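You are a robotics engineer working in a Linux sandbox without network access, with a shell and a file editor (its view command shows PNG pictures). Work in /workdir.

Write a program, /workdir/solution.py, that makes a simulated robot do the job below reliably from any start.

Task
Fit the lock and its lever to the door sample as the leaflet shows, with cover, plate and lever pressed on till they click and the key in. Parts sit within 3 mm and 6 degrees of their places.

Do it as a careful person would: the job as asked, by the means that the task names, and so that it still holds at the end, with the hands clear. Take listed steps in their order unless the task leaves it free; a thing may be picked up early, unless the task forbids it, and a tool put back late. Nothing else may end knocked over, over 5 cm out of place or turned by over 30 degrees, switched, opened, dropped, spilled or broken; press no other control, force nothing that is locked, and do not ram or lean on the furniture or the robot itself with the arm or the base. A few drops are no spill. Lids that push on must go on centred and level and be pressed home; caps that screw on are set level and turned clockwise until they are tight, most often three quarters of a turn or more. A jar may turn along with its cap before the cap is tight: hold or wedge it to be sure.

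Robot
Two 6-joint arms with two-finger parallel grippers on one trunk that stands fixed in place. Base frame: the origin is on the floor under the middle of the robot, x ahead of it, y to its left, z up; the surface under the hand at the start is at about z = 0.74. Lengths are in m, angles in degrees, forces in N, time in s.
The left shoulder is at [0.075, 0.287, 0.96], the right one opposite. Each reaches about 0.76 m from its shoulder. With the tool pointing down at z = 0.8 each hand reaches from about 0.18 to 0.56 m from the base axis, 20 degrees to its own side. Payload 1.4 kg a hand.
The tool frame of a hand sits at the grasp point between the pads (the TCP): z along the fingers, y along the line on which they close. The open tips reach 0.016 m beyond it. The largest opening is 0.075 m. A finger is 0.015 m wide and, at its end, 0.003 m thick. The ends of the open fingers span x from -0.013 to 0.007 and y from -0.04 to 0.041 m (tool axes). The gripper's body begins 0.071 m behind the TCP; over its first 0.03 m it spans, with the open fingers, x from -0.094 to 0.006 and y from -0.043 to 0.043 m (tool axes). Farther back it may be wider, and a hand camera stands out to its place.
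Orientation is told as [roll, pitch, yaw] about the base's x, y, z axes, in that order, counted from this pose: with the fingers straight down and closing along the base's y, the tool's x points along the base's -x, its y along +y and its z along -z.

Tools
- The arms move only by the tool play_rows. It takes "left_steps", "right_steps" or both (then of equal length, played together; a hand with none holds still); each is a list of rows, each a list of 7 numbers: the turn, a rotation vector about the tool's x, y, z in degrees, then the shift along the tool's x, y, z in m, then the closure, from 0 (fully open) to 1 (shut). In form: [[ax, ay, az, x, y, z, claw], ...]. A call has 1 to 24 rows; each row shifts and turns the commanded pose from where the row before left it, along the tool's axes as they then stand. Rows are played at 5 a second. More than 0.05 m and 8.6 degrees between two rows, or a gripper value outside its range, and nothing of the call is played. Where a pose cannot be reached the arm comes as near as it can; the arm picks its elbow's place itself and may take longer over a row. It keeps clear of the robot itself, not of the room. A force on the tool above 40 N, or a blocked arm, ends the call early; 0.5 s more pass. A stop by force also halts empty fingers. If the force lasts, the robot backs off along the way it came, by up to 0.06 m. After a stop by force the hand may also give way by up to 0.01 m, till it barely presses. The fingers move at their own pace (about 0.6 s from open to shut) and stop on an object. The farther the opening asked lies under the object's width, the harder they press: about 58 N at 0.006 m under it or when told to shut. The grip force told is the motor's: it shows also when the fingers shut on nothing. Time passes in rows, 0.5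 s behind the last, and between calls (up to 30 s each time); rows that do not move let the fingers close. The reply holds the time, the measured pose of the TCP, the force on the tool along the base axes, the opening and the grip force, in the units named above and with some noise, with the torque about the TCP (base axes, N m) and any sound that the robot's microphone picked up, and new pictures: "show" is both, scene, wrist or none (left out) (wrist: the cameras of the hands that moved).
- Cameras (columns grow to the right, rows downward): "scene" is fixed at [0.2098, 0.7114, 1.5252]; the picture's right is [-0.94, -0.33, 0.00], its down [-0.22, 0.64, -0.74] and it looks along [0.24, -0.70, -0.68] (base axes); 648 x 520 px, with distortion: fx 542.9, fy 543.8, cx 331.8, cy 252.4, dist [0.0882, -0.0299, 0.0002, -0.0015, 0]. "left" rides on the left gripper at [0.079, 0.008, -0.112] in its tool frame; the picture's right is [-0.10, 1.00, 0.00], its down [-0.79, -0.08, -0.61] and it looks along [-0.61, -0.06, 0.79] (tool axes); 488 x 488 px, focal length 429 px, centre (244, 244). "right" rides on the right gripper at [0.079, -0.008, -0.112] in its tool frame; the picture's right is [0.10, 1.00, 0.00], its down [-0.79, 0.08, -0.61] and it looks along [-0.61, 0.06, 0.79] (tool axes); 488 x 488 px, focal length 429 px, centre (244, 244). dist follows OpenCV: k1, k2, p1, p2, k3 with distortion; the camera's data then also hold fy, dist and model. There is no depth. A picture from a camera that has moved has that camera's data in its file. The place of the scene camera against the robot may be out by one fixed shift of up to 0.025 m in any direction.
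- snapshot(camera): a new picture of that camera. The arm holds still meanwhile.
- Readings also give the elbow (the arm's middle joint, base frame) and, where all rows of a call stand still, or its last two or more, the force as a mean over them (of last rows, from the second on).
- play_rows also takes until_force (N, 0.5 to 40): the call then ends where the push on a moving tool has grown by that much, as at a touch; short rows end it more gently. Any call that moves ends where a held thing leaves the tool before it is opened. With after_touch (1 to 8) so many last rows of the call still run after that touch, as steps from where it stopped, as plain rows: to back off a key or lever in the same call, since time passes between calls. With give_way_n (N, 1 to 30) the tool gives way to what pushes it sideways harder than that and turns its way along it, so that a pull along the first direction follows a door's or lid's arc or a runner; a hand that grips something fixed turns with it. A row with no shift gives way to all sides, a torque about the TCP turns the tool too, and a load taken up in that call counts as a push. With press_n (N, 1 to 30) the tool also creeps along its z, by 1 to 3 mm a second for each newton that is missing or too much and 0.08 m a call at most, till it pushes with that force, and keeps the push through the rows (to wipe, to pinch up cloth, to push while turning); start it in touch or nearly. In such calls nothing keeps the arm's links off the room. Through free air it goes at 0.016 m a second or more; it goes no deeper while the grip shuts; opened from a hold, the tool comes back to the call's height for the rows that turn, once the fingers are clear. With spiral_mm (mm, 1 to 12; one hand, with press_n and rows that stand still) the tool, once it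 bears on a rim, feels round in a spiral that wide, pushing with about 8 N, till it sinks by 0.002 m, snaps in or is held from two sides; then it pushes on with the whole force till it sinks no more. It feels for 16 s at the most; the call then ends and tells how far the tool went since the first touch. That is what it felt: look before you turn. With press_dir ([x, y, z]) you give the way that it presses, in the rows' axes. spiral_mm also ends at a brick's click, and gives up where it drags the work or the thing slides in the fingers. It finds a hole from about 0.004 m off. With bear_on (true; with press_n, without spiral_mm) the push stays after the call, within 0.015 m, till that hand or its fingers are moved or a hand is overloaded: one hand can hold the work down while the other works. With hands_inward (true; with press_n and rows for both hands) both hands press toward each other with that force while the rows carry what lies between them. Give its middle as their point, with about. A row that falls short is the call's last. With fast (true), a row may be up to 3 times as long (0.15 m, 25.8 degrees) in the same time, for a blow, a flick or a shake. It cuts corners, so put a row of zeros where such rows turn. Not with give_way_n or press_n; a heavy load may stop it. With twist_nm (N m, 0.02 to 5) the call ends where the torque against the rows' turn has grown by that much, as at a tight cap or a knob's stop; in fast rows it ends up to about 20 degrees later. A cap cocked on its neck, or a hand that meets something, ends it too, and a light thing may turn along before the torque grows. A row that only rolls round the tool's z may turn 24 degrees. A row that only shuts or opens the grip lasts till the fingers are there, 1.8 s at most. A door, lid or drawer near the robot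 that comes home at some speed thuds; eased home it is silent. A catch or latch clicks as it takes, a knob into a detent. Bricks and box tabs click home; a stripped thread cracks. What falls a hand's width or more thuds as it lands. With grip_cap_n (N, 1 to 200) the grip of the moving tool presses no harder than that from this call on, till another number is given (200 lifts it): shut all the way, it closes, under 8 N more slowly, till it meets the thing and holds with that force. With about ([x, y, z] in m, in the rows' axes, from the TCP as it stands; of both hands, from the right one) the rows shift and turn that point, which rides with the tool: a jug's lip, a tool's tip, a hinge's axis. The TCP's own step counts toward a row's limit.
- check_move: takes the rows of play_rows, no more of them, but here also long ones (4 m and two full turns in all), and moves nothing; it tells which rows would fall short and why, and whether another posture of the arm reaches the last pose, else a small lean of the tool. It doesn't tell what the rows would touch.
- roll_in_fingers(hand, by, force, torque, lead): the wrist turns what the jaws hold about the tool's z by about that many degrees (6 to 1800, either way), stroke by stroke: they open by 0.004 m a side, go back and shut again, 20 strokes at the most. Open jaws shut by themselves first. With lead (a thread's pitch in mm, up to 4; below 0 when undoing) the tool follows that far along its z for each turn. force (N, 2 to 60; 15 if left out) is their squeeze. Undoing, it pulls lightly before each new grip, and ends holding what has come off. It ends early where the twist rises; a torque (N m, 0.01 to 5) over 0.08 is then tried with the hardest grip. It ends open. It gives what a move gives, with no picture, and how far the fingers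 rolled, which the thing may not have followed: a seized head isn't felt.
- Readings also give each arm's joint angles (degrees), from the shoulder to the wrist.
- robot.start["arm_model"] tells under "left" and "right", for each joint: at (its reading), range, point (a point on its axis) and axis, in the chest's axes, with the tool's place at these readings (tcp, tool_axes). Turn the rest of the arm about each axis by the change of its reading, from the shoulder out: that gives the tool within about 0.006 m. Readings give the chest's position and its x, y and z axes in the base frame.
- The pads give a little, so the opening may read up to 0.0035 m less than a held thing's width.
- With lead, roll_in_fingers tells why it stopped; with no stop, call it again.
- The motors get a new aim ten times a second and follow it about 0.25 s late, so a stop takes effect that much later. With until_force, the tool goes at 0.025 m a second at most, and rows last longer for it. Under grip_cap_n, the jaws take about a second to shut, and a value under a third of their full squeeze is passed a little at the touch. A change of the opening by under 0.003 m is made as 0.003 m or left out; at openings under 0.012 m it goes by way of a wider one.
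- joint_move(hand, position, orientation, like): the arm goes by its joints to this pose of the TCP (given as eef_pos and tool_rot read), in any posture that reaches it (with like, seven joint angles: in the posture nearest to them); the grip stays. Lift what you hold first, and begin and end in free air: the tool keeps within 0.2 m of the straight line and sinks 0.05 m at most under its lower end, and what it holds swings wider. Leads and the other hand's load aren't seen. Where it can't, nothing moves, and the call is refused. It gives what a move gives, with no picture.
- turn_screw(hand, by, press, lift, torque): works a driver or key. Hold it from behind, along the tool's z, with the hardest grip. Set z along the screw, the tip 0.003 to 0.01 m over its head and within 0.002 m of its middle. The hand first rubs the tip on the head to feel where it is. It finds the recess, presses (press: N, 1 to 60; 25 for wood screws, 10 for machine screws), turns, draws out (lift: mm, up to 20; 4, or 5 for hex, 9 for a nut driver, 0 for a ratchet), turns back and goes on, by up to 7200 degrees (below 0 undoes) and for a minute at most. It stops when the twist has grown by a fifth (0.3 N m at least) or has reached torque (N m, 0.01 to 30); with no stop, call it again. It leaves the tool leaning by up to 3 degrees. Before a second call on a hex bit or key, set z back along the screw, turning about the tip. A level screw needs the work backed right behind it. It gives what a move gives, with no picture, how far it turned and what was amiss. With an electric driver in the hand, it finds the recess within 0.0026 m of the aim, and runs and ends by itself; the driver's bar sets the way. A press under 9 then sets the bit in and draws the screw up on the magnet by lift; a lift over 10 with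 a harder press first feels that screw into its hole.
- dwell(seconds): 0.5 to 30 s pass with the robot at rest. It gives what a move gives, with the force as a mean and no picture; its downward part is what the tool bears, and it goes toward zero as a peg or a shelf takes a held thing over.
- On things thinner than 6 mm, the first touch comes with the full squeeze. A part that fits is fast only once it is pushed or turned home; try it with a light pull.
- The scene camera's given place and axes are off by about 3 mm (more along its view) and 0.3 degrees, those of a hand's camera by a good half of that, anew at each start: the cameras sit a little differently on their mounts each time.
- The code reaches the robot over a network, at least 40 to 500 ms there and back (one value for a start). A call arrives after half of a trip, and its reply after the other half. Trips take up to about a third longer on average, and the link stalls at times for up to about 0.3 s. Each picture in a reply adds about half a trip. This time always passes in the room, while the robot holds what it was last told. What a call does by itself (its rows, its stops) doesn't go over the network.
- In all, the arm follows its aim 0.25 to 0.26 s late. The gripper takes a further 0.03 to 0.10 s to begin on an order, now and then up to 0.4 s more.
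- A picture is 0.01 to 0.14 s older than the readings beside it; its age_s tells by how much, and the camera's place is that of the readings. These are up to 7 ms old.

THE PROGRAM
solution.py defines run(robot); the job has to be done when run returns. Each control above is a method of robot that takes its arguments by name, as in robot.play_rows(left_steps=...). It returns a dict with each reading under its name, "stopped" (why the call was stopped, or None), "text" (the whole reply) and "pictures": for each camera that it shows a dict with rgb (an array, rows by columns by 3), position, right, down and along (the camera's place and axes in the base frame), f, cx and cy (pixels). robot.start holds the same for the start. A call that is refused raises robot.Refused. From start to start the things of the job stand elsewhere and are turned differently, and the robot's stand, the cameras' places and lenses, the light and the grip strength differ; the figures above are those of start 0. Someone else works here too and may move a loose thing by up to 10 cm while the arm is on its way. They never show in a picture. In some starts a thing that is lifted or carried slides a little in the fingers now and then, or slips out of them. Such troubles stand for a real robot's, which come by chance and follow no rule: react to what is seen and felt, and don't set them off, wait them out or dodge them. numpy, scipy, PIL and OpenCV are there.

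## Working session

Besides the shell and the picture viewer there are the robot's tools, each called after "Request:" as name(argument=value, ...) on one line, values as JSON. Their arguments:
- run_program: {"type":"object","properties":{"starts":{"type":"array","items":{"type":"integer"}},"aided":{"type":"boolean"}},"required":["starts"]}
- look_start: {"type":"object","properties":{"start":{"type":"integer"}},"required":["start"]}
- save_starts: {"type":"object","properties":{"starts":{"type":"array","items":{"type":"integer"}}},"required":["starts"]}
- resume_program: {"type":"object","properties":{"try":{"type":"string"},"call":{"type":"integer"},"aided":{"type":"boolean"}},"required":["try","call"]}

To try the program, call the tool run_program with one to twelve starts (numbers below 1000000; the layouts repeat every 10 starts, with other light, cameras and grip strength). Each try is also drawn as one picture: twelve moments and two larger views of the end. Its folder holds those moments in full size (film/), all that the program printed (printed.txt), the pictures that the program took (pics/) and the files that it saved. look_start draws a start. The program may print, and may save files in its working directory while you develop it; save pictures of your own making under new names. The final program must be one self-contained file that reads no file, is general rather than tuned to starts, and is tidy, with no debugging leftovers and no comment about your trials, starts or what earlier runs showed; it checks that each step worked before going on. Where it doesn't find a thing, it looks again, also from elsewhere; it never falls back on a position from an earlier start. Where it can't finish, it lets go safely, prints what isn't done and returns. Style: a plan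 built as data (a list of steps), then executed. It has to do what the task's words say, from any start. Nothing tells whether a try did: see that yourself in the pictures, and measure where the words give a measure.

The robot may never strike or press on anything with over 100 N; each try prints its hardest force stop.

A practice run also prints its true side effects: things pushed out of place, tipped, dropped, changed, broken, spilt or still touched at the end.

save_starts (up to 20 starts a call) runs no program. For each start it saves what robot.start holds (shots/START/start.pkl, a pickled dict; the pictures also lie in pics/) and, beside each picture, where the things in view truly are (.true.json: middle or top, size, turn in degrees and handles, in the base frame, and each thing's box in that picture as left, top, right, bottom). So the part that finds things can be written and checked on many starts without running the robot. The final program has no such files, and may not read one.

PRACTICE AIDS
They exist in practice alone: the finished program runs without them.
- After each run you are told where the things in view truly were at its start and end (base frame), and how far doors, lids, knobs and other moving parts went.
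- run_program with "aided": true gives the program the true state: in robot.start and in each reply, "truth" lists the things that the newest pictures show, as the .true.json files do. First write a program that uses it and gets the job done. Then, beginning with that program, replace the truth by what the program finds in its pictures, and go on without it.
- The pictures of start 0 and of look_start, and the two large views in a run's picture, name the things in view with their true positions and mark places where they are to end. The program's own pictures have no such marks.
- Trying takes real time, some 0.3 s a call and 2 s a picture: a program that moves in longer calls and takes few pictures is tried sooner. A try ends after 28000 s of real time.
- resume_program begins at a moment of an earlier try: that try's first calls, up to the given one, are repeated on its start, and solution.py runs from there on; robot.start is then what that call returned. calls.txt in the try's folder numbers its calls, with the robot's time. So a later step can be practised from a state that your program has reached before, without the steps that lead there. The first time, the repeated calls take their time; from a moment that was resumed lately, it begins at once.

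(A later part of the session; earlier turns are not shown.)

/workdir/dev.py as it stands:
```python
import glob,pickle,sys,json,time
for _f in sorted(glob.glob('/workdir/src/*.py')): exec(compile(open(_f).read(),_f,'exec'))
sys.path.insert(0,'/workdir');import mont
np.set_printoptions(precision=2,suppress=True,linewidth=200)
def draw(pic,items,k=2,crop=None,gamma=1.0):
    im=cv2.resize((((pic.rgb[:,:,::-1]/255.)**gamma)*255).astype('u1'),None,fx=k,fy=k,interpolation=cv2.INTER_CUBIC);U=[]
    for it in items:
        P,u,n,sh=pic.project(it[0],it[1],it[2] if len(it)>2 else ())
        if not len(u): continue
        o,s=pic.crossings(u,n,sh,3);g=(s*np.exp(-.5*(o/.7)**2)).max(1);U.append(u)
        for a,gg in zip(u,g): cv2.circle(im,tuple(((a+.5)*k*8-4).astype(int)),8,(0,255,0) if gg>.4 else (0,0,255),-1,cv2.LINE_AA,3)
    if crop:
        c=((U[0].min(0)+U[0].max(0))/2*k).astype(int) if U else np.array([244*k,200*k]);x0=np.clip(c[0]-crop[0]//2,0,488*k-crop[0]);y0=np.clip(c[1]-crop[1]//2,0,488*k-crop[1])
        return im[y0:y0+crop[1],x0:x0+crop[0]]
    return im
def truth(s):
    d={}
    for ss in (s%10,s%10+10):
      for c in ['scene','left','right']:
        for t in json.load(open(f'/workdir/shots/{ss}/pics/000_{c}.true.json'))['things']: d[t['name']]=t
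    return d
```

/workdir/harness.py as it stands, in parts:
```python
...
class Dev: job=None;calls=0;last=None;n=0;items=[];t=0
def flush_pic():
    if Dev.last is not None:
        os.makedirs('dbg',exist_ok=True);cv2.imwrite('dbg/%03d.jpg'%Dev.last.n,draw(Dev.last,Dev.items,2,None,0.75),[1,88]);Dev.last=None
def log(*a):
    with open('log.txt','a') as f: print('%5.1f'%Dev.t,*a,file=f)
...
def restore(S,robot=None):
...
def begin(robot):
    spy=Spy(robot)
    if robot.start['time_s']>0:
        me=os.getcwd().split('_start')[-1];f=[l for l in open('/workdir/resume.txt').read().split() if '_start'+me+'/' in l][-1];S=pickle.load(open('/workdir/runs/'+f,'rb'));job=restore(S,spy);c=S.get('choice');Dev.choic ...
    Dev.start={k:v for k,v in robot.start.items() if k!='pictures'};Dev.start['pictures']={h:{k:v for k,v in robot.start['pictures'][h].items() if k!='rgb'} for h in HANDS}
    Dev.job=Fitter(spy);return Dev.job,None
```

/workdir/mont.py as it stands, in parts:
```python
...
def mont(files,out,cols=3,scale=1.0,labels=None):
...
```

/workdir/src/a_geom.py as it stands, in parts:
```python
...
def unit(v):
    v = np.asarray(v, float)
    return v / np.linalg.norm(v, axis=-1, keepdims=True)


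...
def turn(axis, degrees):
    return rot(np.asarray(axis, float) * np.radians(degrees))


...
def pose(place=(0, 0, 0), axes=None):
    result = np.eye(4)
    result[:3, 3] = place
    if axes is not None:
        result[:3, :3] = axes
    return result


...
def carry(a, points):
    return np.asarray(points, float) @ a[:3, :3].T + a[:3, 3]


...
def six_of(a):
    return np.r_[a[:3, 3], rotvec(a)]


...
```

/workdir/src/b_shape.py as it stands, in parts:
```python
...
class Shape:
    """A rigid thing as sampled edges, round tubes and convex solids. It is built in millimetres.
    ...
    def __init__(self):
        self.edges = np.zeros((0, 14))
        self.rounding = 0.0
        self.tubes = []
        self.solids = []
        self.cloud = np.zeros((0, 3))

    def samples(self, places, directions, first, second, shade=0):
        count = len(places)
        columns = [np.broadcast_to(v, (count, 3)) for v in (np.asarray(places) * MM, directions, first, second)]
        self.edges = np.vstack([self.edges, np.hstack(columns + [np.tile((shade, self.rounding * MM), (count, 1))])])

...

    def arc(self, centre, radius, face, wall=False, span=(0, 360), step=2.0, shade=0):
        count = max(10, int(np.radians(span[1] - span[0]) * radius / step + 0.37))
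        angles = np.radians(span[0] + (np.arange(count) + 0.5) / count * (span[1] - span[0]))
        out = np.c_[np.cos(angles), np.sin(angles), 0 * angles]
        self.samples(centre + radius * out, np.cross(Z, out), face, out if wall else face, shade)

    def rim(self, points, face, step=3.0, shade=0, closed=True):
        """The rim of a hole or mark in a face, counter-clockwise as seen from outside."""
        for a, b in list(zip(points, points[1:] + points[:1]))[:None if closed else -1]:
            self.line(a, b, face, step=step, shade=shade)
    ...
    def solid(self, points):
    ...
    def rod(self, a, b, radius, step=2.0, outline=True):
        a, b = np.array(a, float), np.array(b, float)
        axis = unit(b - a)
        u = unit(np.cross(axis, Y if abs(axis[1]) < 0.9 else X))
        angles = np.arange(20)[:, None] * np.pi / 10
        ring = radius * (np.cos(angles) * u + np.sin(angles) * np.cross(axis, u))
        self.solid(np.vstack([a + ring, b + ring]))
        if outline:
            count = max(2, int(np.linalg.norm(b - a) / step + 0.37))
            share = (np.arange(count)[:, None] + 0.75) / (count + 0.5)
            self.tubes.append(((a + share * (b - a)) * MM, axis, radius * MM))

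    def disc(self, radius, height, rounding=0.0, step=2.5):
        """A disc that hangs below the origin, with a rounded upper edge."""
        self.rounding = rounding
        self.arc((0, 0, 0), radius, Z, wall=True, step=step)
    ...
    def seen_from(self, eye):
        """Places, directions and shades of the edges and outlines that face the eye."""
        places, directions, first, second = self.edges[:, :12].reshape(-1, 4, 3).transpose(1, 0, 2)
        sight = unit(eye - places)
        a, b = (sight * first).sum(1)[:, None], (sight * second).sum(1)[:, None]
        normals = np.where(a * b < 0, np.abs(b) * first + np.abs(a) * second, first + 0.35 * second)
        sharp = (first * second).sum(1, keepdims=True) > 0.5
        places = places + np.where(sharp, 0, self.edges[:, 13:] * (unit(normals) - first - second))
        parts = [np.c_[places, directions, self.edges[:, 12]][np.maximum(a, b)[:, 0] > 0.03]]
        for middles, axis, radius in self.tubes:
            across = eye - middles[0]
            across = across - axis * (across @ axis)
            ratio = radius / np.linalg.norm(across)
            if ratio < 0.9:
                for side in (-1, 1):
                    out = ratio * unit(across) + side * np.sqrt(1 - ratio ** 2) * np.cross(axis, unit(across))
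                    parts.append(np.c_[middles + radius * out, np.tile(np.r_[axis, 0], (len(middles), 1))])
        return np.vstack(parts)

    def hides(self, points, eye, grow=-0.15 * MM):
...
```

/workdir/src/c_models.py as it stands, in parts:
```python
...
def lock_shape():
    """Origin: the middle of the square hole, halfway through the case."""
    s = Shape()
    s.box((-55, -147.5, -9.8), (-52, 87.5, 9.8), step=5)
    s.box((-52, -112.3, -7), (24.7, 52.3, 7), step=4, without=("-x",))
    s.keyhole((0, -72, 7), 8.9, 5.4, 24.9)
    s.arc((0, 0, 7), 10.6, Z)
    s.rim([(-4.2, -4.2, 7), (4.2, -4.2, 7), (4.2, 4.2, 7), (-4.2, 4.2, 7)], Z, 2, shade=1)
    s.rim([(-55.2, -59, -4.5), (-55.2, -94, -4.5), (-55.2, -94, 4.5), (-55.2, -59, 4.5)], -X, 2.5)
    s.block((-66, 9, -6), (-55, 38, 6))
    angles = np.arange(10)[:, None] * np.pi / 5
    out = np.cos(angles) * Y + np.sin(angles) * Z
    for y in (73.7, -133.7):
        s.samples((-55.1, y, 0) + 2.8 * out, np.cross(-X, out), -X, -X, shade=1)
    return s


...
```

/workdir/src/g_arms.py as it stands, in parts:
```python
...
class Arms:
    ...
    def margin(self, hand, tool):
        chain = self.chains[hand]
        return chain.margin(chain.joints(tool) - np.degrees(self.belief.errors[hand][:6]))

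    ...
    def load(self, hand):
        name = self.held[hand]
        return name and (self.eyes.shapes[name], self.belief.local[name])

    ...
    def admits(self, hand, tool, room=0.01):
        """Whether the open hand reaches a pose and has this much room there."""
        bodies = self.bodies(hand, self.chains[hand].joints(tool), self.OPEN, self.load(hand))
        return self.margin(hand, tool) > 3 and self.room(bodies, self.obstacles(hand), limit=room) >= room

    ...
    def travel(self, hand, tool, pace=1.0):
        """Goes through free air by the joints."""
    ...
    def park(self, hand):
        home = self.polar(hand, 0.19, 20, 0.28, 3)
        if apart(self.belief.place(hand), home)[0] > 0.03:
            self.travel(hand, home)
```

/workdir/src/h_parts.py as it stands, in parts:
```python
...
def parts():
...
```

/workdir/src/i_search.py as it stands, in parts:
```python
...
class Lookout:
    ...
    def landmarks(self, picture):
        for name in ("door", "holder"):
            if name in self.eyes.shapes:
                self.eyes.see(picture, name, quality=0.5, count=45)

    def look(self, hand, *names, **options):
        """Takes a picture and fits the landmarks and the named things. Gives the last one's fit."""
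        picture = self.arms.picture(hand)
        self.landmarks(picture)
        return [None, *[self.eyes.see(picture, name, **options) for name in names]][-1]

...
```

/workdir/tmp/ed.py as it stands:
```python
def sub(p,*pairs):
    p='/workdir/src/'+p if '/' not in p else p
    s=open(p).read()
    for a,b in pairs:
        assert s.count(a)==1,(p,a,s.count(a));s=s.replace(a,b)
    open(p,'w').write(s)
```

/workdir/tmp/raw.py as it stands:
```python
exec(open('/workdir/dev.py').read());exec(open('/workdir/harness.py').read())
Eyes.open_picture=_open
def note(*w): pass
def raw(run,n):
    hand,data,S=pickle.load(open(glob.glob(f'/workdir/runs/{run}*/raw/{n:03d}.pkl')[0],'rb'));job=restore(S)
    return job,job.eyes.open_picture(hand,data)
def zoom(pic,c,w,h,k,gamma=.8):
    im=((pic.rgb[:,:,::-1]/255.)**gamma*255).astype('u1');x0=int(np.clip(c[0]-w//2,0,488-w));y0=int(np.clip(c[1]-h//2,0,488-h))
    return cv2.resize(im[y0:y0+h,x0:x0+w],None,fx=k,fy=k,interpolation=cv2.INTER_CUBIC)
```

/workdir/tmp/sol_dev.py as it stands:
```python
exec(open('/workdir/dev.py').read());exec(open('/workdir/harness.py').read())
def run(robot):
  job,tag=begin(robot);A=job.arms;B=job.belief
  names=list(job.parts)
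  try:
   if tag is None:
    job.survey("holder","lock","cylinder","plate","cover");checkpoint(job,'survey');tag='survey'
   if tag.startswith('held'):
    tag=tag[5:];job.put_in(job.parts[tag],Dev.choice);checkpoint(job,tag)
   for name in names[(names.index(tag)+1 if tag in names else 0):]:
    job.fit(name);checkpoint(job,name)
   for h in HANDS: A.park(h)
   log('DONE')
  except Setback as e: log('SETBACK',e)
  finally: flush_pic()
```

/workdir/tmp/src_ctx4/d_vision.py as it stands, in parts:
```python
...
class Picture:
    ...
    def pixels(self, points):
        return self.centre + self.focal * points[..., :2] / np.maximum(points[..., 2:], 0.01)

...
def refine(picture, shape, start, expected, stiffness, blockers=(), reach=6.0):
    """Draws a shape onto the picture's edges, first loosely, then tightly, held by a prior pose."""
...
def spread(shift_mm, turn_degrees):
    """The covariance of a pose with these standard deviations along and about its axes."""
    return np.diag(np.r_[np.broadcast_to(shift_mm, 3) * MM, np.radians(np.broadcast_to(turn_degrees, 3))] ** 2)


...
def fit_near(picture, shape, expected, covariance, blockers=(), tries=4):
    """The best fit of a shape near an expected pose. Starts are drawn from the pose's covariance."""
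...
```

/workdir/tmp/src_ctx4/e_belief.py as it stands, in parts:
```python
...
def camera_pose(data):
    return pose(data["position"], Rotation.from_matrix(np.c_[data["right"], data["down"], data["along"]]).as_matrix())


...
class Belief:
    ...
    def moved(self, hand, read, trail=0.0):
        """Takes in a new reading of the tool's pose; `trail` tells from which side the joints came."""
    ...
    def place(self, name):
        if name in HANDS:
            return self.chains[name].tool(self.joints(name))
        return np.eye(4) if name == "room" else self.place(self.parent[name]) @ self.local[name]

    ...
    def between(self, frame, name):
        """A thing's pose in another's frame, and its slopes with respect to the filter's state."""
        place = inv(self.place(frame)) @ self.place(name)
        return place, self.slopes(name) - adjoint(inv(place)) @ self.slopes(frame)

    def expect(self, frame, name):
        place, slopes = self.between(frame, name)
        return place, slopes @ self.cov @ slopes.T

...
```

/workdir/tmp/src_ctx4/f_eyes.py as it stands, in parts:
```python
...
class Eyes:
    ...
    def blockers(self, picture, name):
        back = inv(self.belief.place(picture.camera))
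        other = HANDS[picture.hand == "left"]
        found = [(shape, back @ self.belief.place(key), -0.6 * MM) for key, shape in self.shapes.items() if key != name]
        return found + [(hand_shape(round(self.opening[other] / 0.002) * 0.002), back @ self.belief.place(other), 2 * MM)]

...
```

```bash
cd /workdir && cp tmp/sol_dev.py solution.py && grep -n "lever\|CHECK" runs/030_start39/log.txt | cut -c1-140 | tail -30; echo; grep -n "lever" runs/030_start37/log.txt | cut -c1-140 | tail -30; ls runs | tail -12
```

```text
18: 75.6 CHECKPOINT 22 survey
31:100.9 CHECKPOINT 35 held lock
53:150.6 CHECKPOINT 60 lock
67:180.7 CHECKPOINT 74 held cylinder
90:219.4 CHECKPOINT 93 cylinder
111:243.5 CHECKPOINT 106 held spindle
135:277.0 CHECKPOINT 124 spindle
152:298.0 CHECKPOINT 136 held rose
178:334.2 CHECKPOINT 156 rose
193:359.4 CHECKPOINT 170 held cover
227:398.5 CHECKPOINT 191 cover
241:422.0 CHECKPOINT 205 held plate
280:470.2 CHECKPOINT 234 plate
281:470.2 TAKE lever right 13.84216009411158 [ 5.7  0.  -8.2] 0.019
282:477.5   pic 59 r lever 0.62/74 s43 [-1.4  1.2 -6.1  0.1  8.6 -0.4]
284:480.6   pic 60 r lever 0.56/122 s16 [-3.4 -1.4  4.6 -0.7  2.8  0.7]
288:486.2   pic 61 r lever 0.59/126 s39 [-1.2 -0.1  3.5  0.3 -1.5 -0.4]
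294:493.0   pic 62 r lever 0.78/85 s7 [ 2.   0.3 -1.3  0.1 -4.5  0.9]
297:495.3 CHECKPOINT 248 held lever
299:504.5   pic 63 r lever 0.71/87 s4 [ 0.3  0.  -0.3 -0.2  0.2  0.2]
304:509.3   pic 64 r lever 0.67/90 s3 [ 0.5 -0.  -0.5 -0.1  0.   0.1]
309:513.1   pic 65 r lever 0.69/91 s3 [ 0.3 -0.  -0.3 -0.3  0.1  0. ]
335:549.2   pic 66 r lever 0.70/98 s17 [ -0.4  -0.2 -11.5  -0.    0.1  -1.4]
338:551.7 CHECKPOINT 280 lever
361:587.2 CHECKPOINT 301 held key
384:622.1 CHECKPOINT 321 key

340:466.9 TAKE lever right 13.356685451283054 [ 5.   0.  -8.7] 0.019
341:471.1   pic 67 r lever 0.73/72 s30 [ -1.6   0.3 -10.6  -0.1   0.4  -0.1]
343:473.2   pic 68 r lever 0.59/102 s33 [34.1 -3.4  0.4 -5.3 -0.9 -0.3]
347:478.3   pic 69 r lever 0.63/105 s36 [-2.1 -2.5  5.4 -0.4 -0.9 -0.2]
353:484.8   pic 70 r lever 0.54/64 s41 [6.9 1.4 8.2 3.3 0.6 0.8]
356:486.2 CHECKPOINT 303 held lever
358:492.2   pic 71 r lever 0.65/71 s13 [ 0.8 -0.1 -0.8  0.1  5.6  2. ]
363:495.8   pic 72 r lever 0.64/65 s8 [-0.3 -0.3  0.6  0.2  0.3 -0.1]
368:498.2   pic 73 r lever 0.67/65 s7 [ 0.2  0.2  0.1  0.4  0.1 -0.2]
386:518.4   pic 74 r lever 0.26/95 s19 [ 2.4 -0.2  3.5  1.8  2.6  2.2]
390:519.8   pic 75 r lever 0.19/65 s1 [ 0.8 -0.7 -0.4  0.4 -0.5  0.5]
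394:521.2   pic 76 r lever 0.30/72 s2 [-0.4 -0.7 -0.1  1.6  0.9  1.4]
413:543.8   pic 77 r lever 0.31/98 s4 [ 0.2 -1.6 -1.6  2.1  1.8  2.5]
416:543.8   pic 78 r lever 0.33/92 s4 [-1.1 -1.9  0.6 -0.6  2.3  2.2]
421:546.6   pic 79 r lever 0.24/104 s11 [-2.2 -3.3  2.4 -2.   3.3  2. ]
438:566.4 SETBACK the lever does not go in
024_start29
025_start29
026_start29
027_start29
028_start27
029_start33
029_start37
029_start39
030_start37
030_start38
030_start39
031_start39
```

View /workdir/start0/pics/000_scene.png

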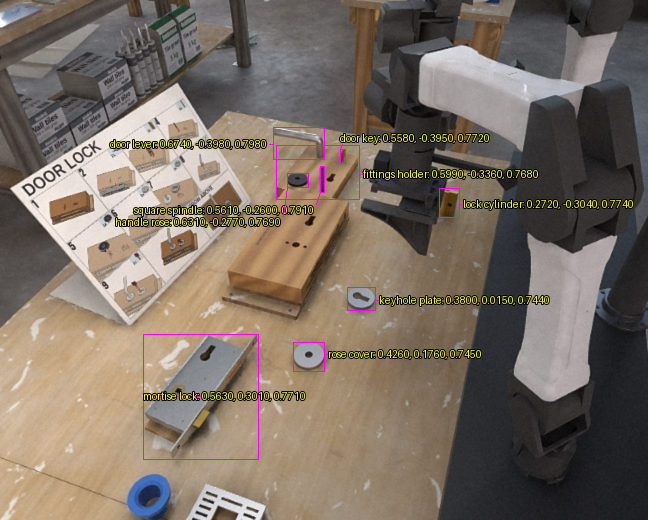

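```bash
cd /workdir && cat > tmp/z2.py <<'E'
exec(open('/workdir/tmp/raw.py').read())
ims=[]
for run,n in [('030_start39',k) for k in (59,60,61,62,63,66)]:
    job,p=raw(run,n);ims.append(zoom(p,(244,244),488,488,1.3))
mont.mont(ims,'tmp/m.png',3,1)
E
python tmp/z2.py
```

```text
(no output)
```

View /workdir/tmp/m.png

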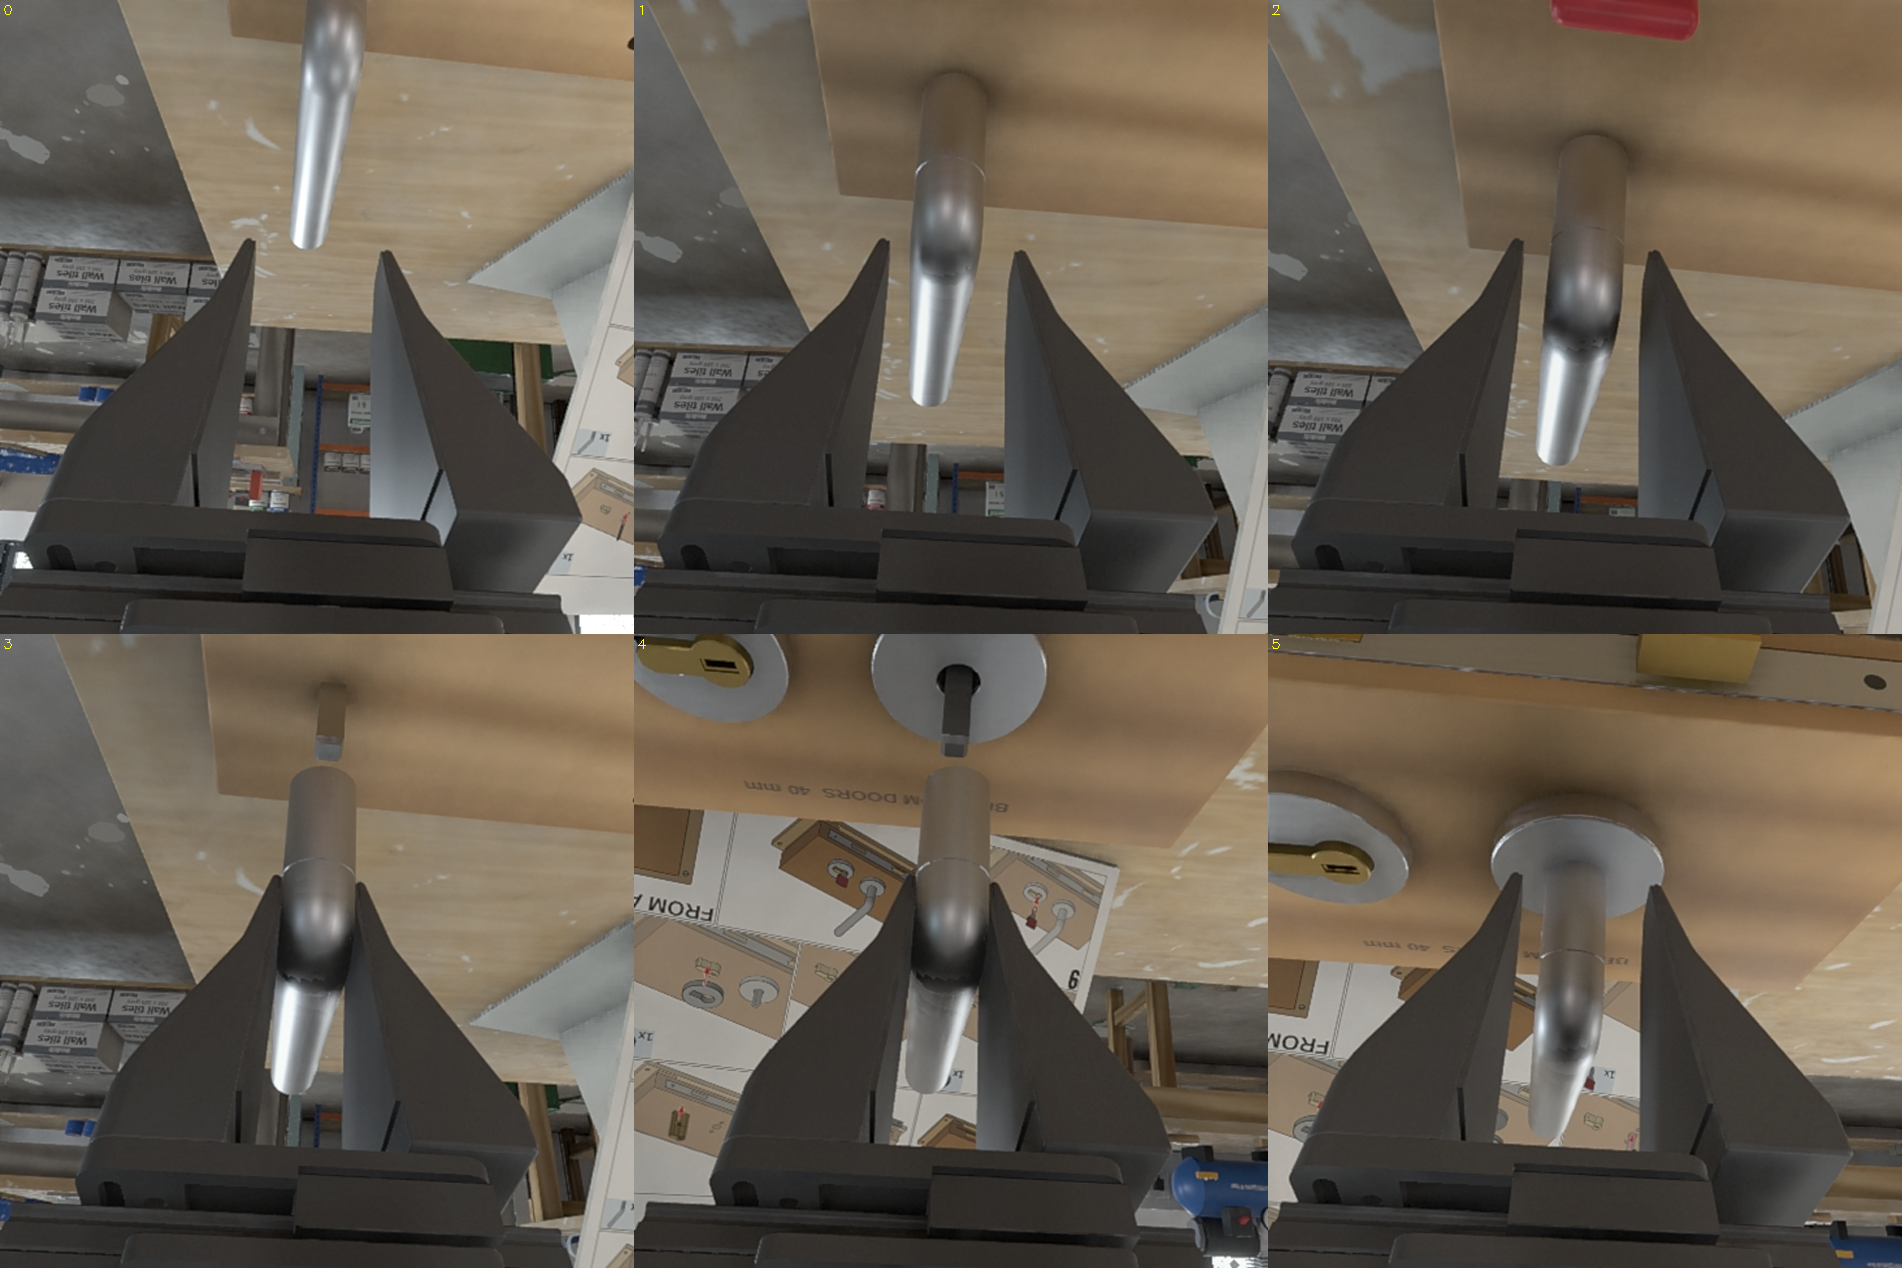

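```bash
cd /workdir && cat > tmp/z3.py <<'E'
exec(open('/workdir/tmp/raw.py').read())
# collect all views with lever on holder in sight
out=[]
for d in sorted(glob.glob('runs/0[23]*')):
    for f in sorted(glob.glob(d+'/raw/*.pkl')):
        try:
            hand,data,S=pickle.load(open(f,'rb'))
            b=S['b']
            if b['parent'].get('lever')!='holder' or 'give' not in b: continue
            job=restore(S)
        except Exception as e: continue
        B=job.belief;B.moved(hand,camera_pose(data)@inv(B.mounts[hand]))
        P=B.between(hand+' camera','lever')[0];pts=carry(P,np.array([(0,0,0),(0,0,50),(120,0,50)])*MM)
        u=pts[:,:2]/pts[:,2:]
        if (pts[:,2]>.05).all() and (np.abs(u[:,0])<.54).all() and (u[:,1]>-.54).all() and (u[:,1]<.3).all():
            e=inv(P)[:3,3];out.append((f,e));print(f,(e*1e3).round())
pickle.dump(out,open('tmp/leverviews.pkl','wb'))
E
python tmp/z3.py | tail -70
```

```text
runs/029_start33/raw/006.pkl [-237.  608.  377.]
runs/029_start37/raw/006.pkl [-291.  609.  377.]
runs/030_start37/raw/006.pkl [-307.  607.  368.]
runs/030_start37/raw/068.pkl [-133.  -11.  133.]
runs/030_start37/raw/069.pkl [-130.  -10.  103.]
runs/030_start38/raw/006.pkl [-289.  507.  369.]
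runs/030_start38/raw/030.pkl [-322.   33.  360.]
runs/030_start38/raw/031.pkl [-354.  442.  361.]
runs/030_start38/raw/036.pkl [-321.   33.  361.]
runs/030_start38/raw/037.pkl [-353.  440.  361.]
runs/030_start38/raw/040.pkl [-321.   33.  361.]
runs/030_start38/raw/041.pkl [-354.  442.  359.]
runs/030_start39/raw/060.pkl [-140.   -6.  118.]
runs/030_start39/raw/061.pkl [-136.   -8.   91.]
```

```bash
cd /workdir && cat > tmp/sol_views.py <<'E'
exec(open('/workdir/dev.py').read());exec(open('/workdir/harness.py').read())
def views_of(job,hand,target,count,dist=(0.16,0.24),seed=0):
    A=job.arms;B=job.belief;r=np.random.default_rng(seed);mount=B.local[hand+' camera'];found=[]
    for _ in range(6000):
        d=unit(r.normal(size=3));d[2]=abs(d[2])
        if d[2]<.15: continue
        eye=target+d*r.uniform(*dist);z=-d;x=unit(np.cross(z,r.normal(size=3)));C=pose(eye,np.c_[x,np.cross(z,x),z]@turn(X,-14))
        tool=C@inv(mount)
        if A.margin(hand,tool)>5: found.append((d,tool))
    chosen=[];ok={}
    while len(chosen)<count and found:
        k=int(np.argmin([max([d@c for c,_ in chosen]+[-1+d[2]]) for d,_ in found]));d,tool=found.pop(k)
        if A.admits(hand,tool,0.02): chosen.append((d,tool))
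    return sorted(chosen,key=lambda c:np.arctan2(c[0][1],-c[0][0]))
def run(robot):
  job,tag=begin(robot);A=job.arms;B=job.belief;hand='right';A.claw[hand]=0;A.park('left')
  try:
    for name,pt,n,dist in (('lever',(45,0,35),14,(.18,.26)),('key',(0,0,-10),10,(.16,.2))):
      for d,tool in views_of(job,hand,carry(B.place(name),np.array(pt)*MM),n,dist):
        try: A.travel(hand,tool)
        except Setback as e: log(e);continue
        job.lookout.look(hand);log(name,Dev.n,d*10)
  finally: flush_pic()
E
cp tmp/sol_views.py solution.py; echo 030_start39/ck_234.pkl > resume.txt
```

```text
(no output)
```

Request:
resume_program(try="030_start39", call=234)

```text
start 39: the program ran to its end; ended at 671 s after 76 calls; force stops 0; side effects: none; picture: runs/032_start39/film.png
truly, at the start (base frame, m): mortise lock middle [0.617, 0.296, 0.771], turned -73.0 degrees; lock cylinder middle [0.466, -0.273, 0.774], turned 47.0 degrees; square spindle middle [0.42, -0.342, 0.791], turned -94.0 degrees; handle rose middle [0.489, -0.362, 0.769], turned -94.0 degrees; door key middle [0.411, -0.476, 0.772], turned -94.0 degrees; rose cover middle [0.346, 0.144, 0.745], turned -120.0 degrees; keyhole plate middle [0.362, 0.005, 0.744], turned -51.0 degrees; door lever middle [0.527, -0.485, 0.798], turned -94.0 degrees; fittings holder middle [0.455, -0.419, 0.768], turned -94.0 degrees
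truly, at the end (base frame, m): mortise lock middle [0.509, -0.055, 0.786], turned -90.0 degrees; lock cylinder middle [0.529, -0.105, 0.786], turned -89.0 degrees; square spindle middle [0.529, -0.025, 0.798], turned -90.0 degrees; door key middle [0.411, -0.476, 0.772], turned -94.0 degrees; rose cover middle [0.53, -0.025, 0.812], turned -168.0 degrees; keyhole plate middle [0.53, -0.105, 0.812], turned -90.0 degrees; door lever middle [0.527, -0.485, 0.798], turned -94.0 degrees; fittings holder middle [0.455, -0.419, 0.768], turned -94.0 degrees; drain grate middle [0.431, 0.485, 0.76], turned -90.0 degrees; grate rest middle [0.431, 0.485, 0.749], turned -90.0 degrees; dip tube middle [0.535, 0.482, 0.761], turned -90.0 degrees
```

```bash
cd /workdir && cat runs/032_start39/log.txt | cut -c1-120 | grep -v "pic " ; python - <<'E'
exec(open('/workdir/tmp/raw.py').read())
ims=[]
for f in sorted(glob.glob('runs/032_start39/raw/*.pkl'))[:14]:
    n=int(f[-7:-4]);job,p=raw('032',n);P=job.belief.between(p.camera,'lever')[0];c=p.pixels(carry(P,np.array((50,0,35))*MM))
    ims.append(zoom(p,c,330,330,1.45))
mont.mont(ims,'tmp/m.png',4,1)
E
```

```text
478.6 lever 59 [ 1.89 -2.77  9.42]
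482.2 lever 60 [-0.81 -5.95  8.  ]
501.7 lever 61 [-4.68 -5.64  6.81]
519.2 lever 62 [-6.58 -6.85  3.13]
524.0 lever 63 [-9.35 -3.19  1.55]
536.0 lever 64 [-3.85 -0.94  9.18]
541.7 lever 65 [-7.93 -0.94  6.02]
557.8 lever 66 [-9.44  2.76  1.83]
565.2 lever 67 [-5.37  3.91  7.47]
573.0 lever 68 [-5.94  7.79  1.99]
579.2 lever 69 [-2.17  7.64  6.08]
584.5 lever 70 [1.06 9.74 1.99]
592.4 lever 71 [0.37 1.69 9.85]
595.8 lever 72 [1.99 5.41 8.17]
603.9 key 73 [ 1.1  -4.22  9.  ]
618.7 key 74 [-4.56 -8.13  3.62]
625.2 key 75 [-9.49 -2.43  2.02]
636.3 key 76 [-4.44 -0.17  8.96]
642.4 key 77 [-8.19  1.92  5.41]
647.2 key 78 [-8.23  5.47  1.54]
653.5 key 79 [-3.37  6.67  6.65]
657.3 key 80 [-4.04  8.98  1.73]
662.9 key 81 [1.46 9.69 1.99]
670.4 key 82 [4.84 2.06 8.51]
```

View /workdir/tmp/m.png

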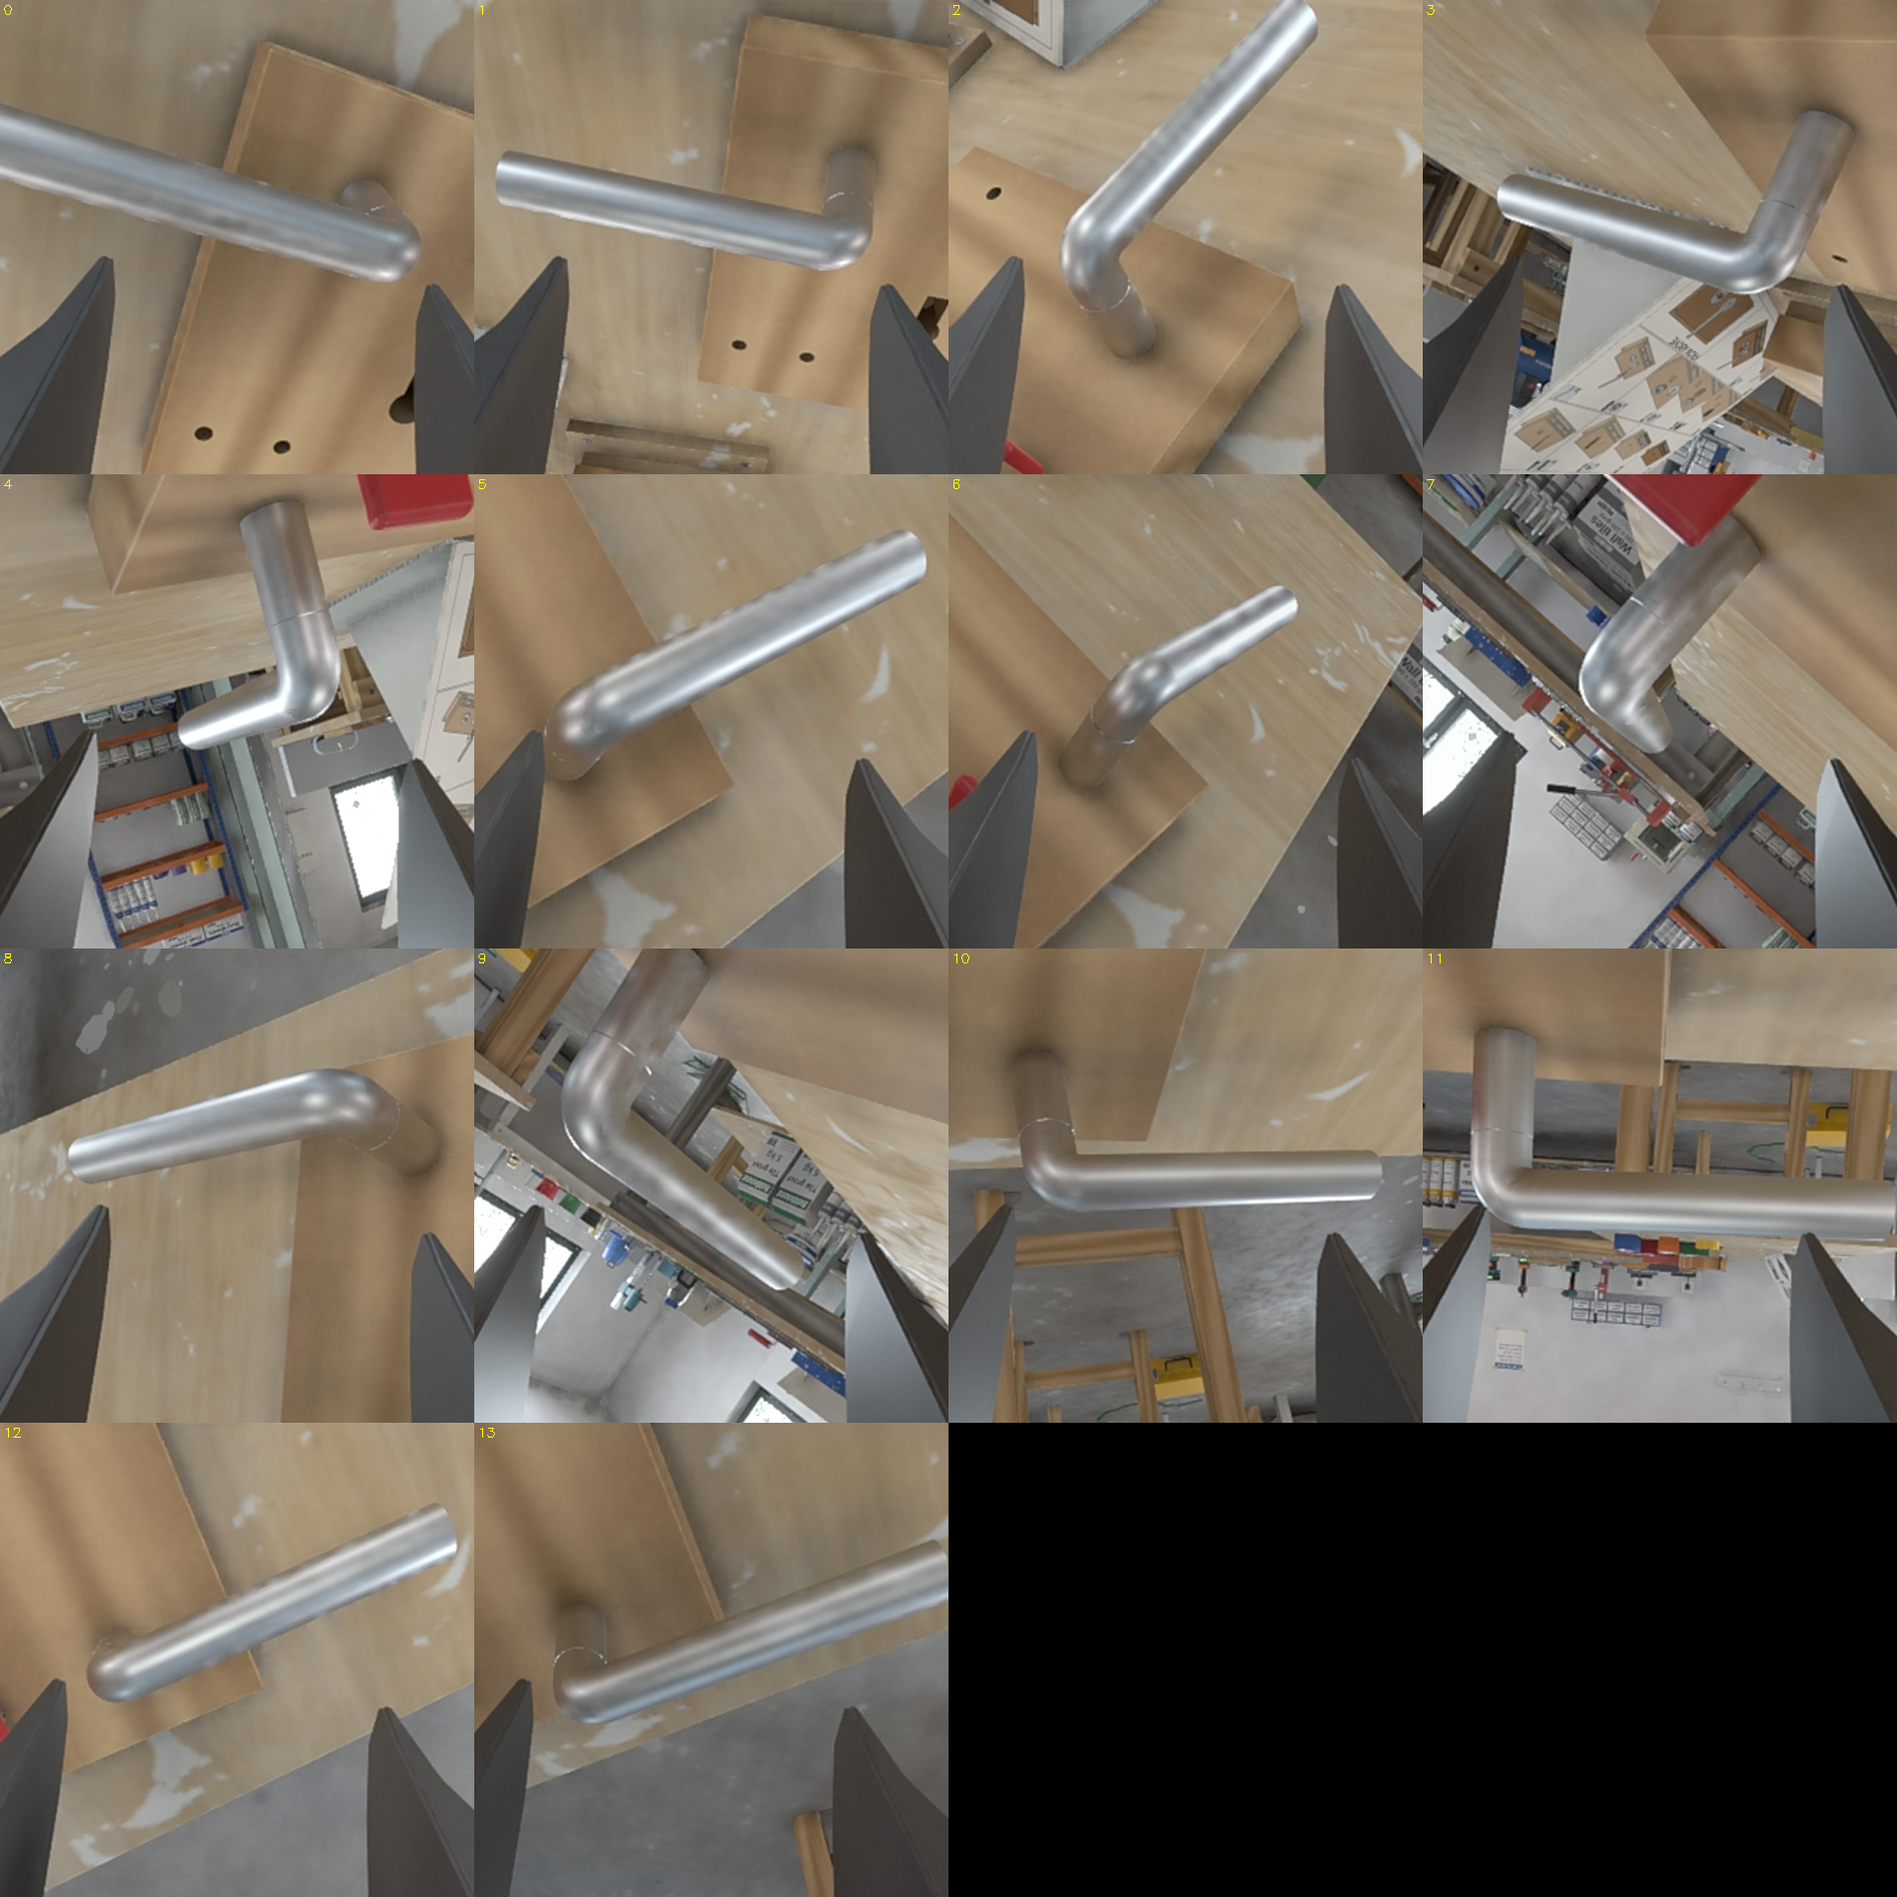

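```bash
cd /workdir
python - <<'E'
exec(open('/workdir/tmp/ed.py').read())
sub('src/b_shape.py',
('''        self.tubes = []
''','''        self.tubes = np.zeros((0, 7))
'''),
('''            share = (np.arange(count)[:, None] + 0.75) / (count + 0.5)
            self.tubes.append(((a + share * (b - a)) * MM, axis, radius * MM))
''','''            share = (np.arange(count)[:, None] + 0.75) / (count + 0.5)
            self.tube(a + share * (b - a), np.tile(axis, (count, 1)), radius)

    def tube(self, middles, axes, radius):
        self.tubes = np.vstack([self.tubes, np.c_[middles * MM, axes, np.full(len(middles), radius * MM)]])
'''),
('''        for middles, axis, radius in self.tubes:
            across = eye - middles[0]
            across = across - axis * (across @ axis)
            ratio = radius / np.linalg.norm(across)
            if ratio < 0.9:
                for side in (-1, 1):
                    out = ratio * unit(across) + side * np.sqrt(1 - ratio ** 2) * np.cross(axis, unit(across))
                    parts.append(np.c_[middles + radius * out, np.tile(np.r_[axis, 0], (len(middles), 1))])
        return np.vstack(parts)
''','''        middles, axes, radii = np.split(self.tubes, (3, 6), axis=1)
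        across = np.cross(np.cross(axes, eye - middles), axes)
        ratio = np.minimum(radii / np.linalg.norm(across, axis=1, keepdims=True), 1)
        for side in (-1, 1):
            out = ratio * unit(across) + side * np.sqrt(1 - ratio ** 2) * np.cross(axes, unit(across))
            parts.append(np.c_[middles + radii * out, axes, 0 * radii][ratio[:, 0] < 0.9])
        return np.vstack(parts)
'''),
('''    def arc(self, centre, radius, face, wall=False, span=(0, 360), step=2.0, shade=0):
        count = max(10, int(np.radians(span[1] - span[0]) * radius / step + 0.37))
        angles = np.radians(span[0] + (np.arange(count) + 0.5) / count * (span[1] - span[0]))
        out = np.c_[np.cos(angles), np.sin(angles), 0 * angles]
        self.samples(centre + radius * out, np.cross(Z, out), face, out if wall else face, shade)
''','''    def arc(self, centre, radius, face, wall=False, span=(0, 360), step=2.0, shade=0):
        """A circle round the z axis, or round the x axis in a face that looks along it."""
        count = max(10, int(np.radians(span[1] - span[0]) * radius / step + 0.37))
        angles = np.radians(span[0] + (np.arange(count)[:, None] + 0.5) / count * (span[1] - span[0]))
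        axis = X if face[0] else Z
        out = np.cos(angles) * np.cross(Y, axis) + np.sin(angles) * Y
        self.samples(centre + radius * out, np.cross(face if face[0] else Z, out) * (np.cross(Y, axis) @ (X - Z)) * (-1 if face[0] else 1),
                     face, out if wall else face, shade)
'''))
E
python - <<'E'
import numpy as np
X,Y,Z=np.eye(3)
print(np.cross(Y,Z),np.cross(Y,X))
E
```

```text
[1. 0. 0.] [ 0.  0. -1.]
```

```bash
cd /workdir && python - <<'E'
exec(open('/workdir/tmp/ed.py').read())
sub('src/b_shape.py',
('''        """A circle round the z axis, or round the x axis in a face that looks along it."""
''','''        """A circle in a face that looks along x or z."""
'''),
('''        axis = X if face[0] else Z
        out = np.cos(angles) * np.cross(Y, axis) + np.sin(angles) * Y
        self.samples(centre + radius * out, np.cross(face if face[0] else Z, out) * (np.cross(Y, axis) @ (X - Z)) * (-1 if face[0] else 1),
                     face, out if wall else face, shade)
''','''        out = np.cos(angles) * np.cross(Y, np.abs(face)) + np.sin(angles) * Y
        self.samples(centre + radius * out, np.cross(face, out), face, out if wall else face, shade)
'''))
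sub('src/c_models.py',
('''    angles = np.arange(10)[:, None] * np.pi / 5
    out = np.cos(angles) * Y + np.sin(angles) * Z
    for y in (73.7, -133.7):
        s.samples((-55.1, y, 0) + 2.8 * out, np.cross(-X, out), -X, -X, shade=1)
''','''    for y in (73.7, -133.7):
        s.arc((-55.1, y, 0), 2.8, -X, shade=1)
'''))
E
cat > tmp/par.py <<'E'
exec(open('/workdir/tmp/raw.py').read())
def get_views(run,ns,name,doubt=spread(1.5,2)):
    V=[]
    for n in ns:
        job,p=raw(run,n);job.lookout.landmarks(p);ex,cov=job.belief.expect(p.camera,name)
        V.append([p,ex,cov+doubt,job.eyes.blockers(p,name),ex])
    return V
def score(shape,V,update=False):
    tot=0;n=0
    for v in V:
        f=refine(v[0],shape,v[4],v[1],np.linalg.inv(v[2]),v[3],3.)
        if update:
            g=fit_near(v[0],shape,v[1],v[2],v[3],6)
            if g.quality>f.quality: f=g
            v[4]=f.place
        tot+=f.quality;n+=1
    return tot/n
def tune(build,P,V,steps=(1,.5,.25,.12),keys=None):
    for st in steps:
        best=score(build(**P),V,True);best=score(build(**P),V)
        for k in keys or P:
            for sg in (1,-1):
                while True:
                    Q=dict(P);Q[k]=round(Q[k]+sg*st,2);s=score(build(**Q),V)
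                    if s>best+1e-4: best,P=s,Q
                    else: break
        print(st,'%.3f'%best,P,flush=True)
    return P
def show(shape,V,w=600,k=2,cols=4,scale=.8):
    mont.mont([draw(v[0],[(shape,v[4],v[3])],k,(w,w),.8) for v in V],'tmp/m.png',cols,scale)
E
cat > tmp/p1.py <<'E'
exec(open('/workdir/tmp/par.py').read())
def build(r=9.5,rb=9.5,seam=33,H=50.5,R=11,end=121,z0=0):
    s=Shape()
    s.arc((0,0,z0),r,-Z,wall=True,step=1.2)
    s.rod((0,0,z0),(0,0,H-R),r)
    out=unit(np.c_[np.cos(np.arange(40)*np.pi/20),np.sin(np.arange(40)*np.pi/20),np.zeros(40)])
    s.samples(r*out+seam*Z,np.cross(Z,out),out,out)
    a=np.radians(np.arange(4.5,90,9))[:,None];s.tube((R,0,H-R)+R*(np.sin(a)*Z-np.cos(a)*X),np.cos(a)*Z+np.sin(a)*X,rb)
    s.rod((R,0,H),(end,0,H),rb,step=4)
    s.arc((end,0,H),rb,X,wall=True,step=1.2)
    s.solid([(x,y,z) for y in (-7,7) for x,z in ((-5,H-R),(5,H-R),(R,H-5),(R,H+5),(0,H-1))])
    return s
V=get_views('032',range(59,73),'lever')
P=tune(build,dict(r=9.5,rb=9.5,seam=33,H=50.5,R=11,end=121),V)
show(build(**P),V)
for v in V: print(np.round(six_of(inv(v[1])@v[4])*np.r_[[1e3]*3,[57.3]*3],1))
E
time python tmp/p1.py
```

```text
1 0.677 {'r': 9.5, 'rb': 9.5, 'seam': 31, 'H': 50.5, 'R': 10, 'end': 122}
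0.5 0.680 {'r': 9.5, 'rb': 9.5, 'seam': 30.5, 'H': 50.5, 'R': 10, 'end': 122}
0.25 0.680 {'r': 9.5, 'rb': 9.5, 'seam': 30.5, 'H': 50.5, 'R': 10, 'end': 122.25}
0.12 0.682 {'r': 9.62, 'rb': 9.5, 'seam': 30.5, 'H': 50.38, 'R': 10.12, 'end': 122.25}
[-1.4  0.3  0.   0.3  1.1  0.4]
[-1.  -0.2 -1.1 -0.1  0.2 -0. ]
[ 0.2  0.6 -0.5  0.1 -0.1 -0.2]
[ 0.8  2.4 -0.6  0.4 -0.1 -0.4]
[ 0.2  0.6  0.3 -0.4  0.3 -0.4]
[-0.  -0.9  0.3 -0.1 -0.1 -0.1]
[ 0.7  0.6 -0.8  0.1  0.  -0.1]
[ 0.  -0.5 -0.7  0.   0.4 -0.1]
[-0.2 -1.1 -0.4 -0.4 -0.3  0. ]
[-0.6 -0.3  0.3 -0.5  0.3 -0.1]
[-0.6  0.2 -0.5  1.8 -0.   0.3]
[-1.6 -0.4  0.1 -0.8  0.5  0.6]
[-0.9 -0.  -1.1  0.3  0.4 -0.2]
[-1.2 -0.5 -0.9 -0.1  0.6 -0.3]
real	0m25.586s
user	0m25.690s
sys	0m0.529s
```

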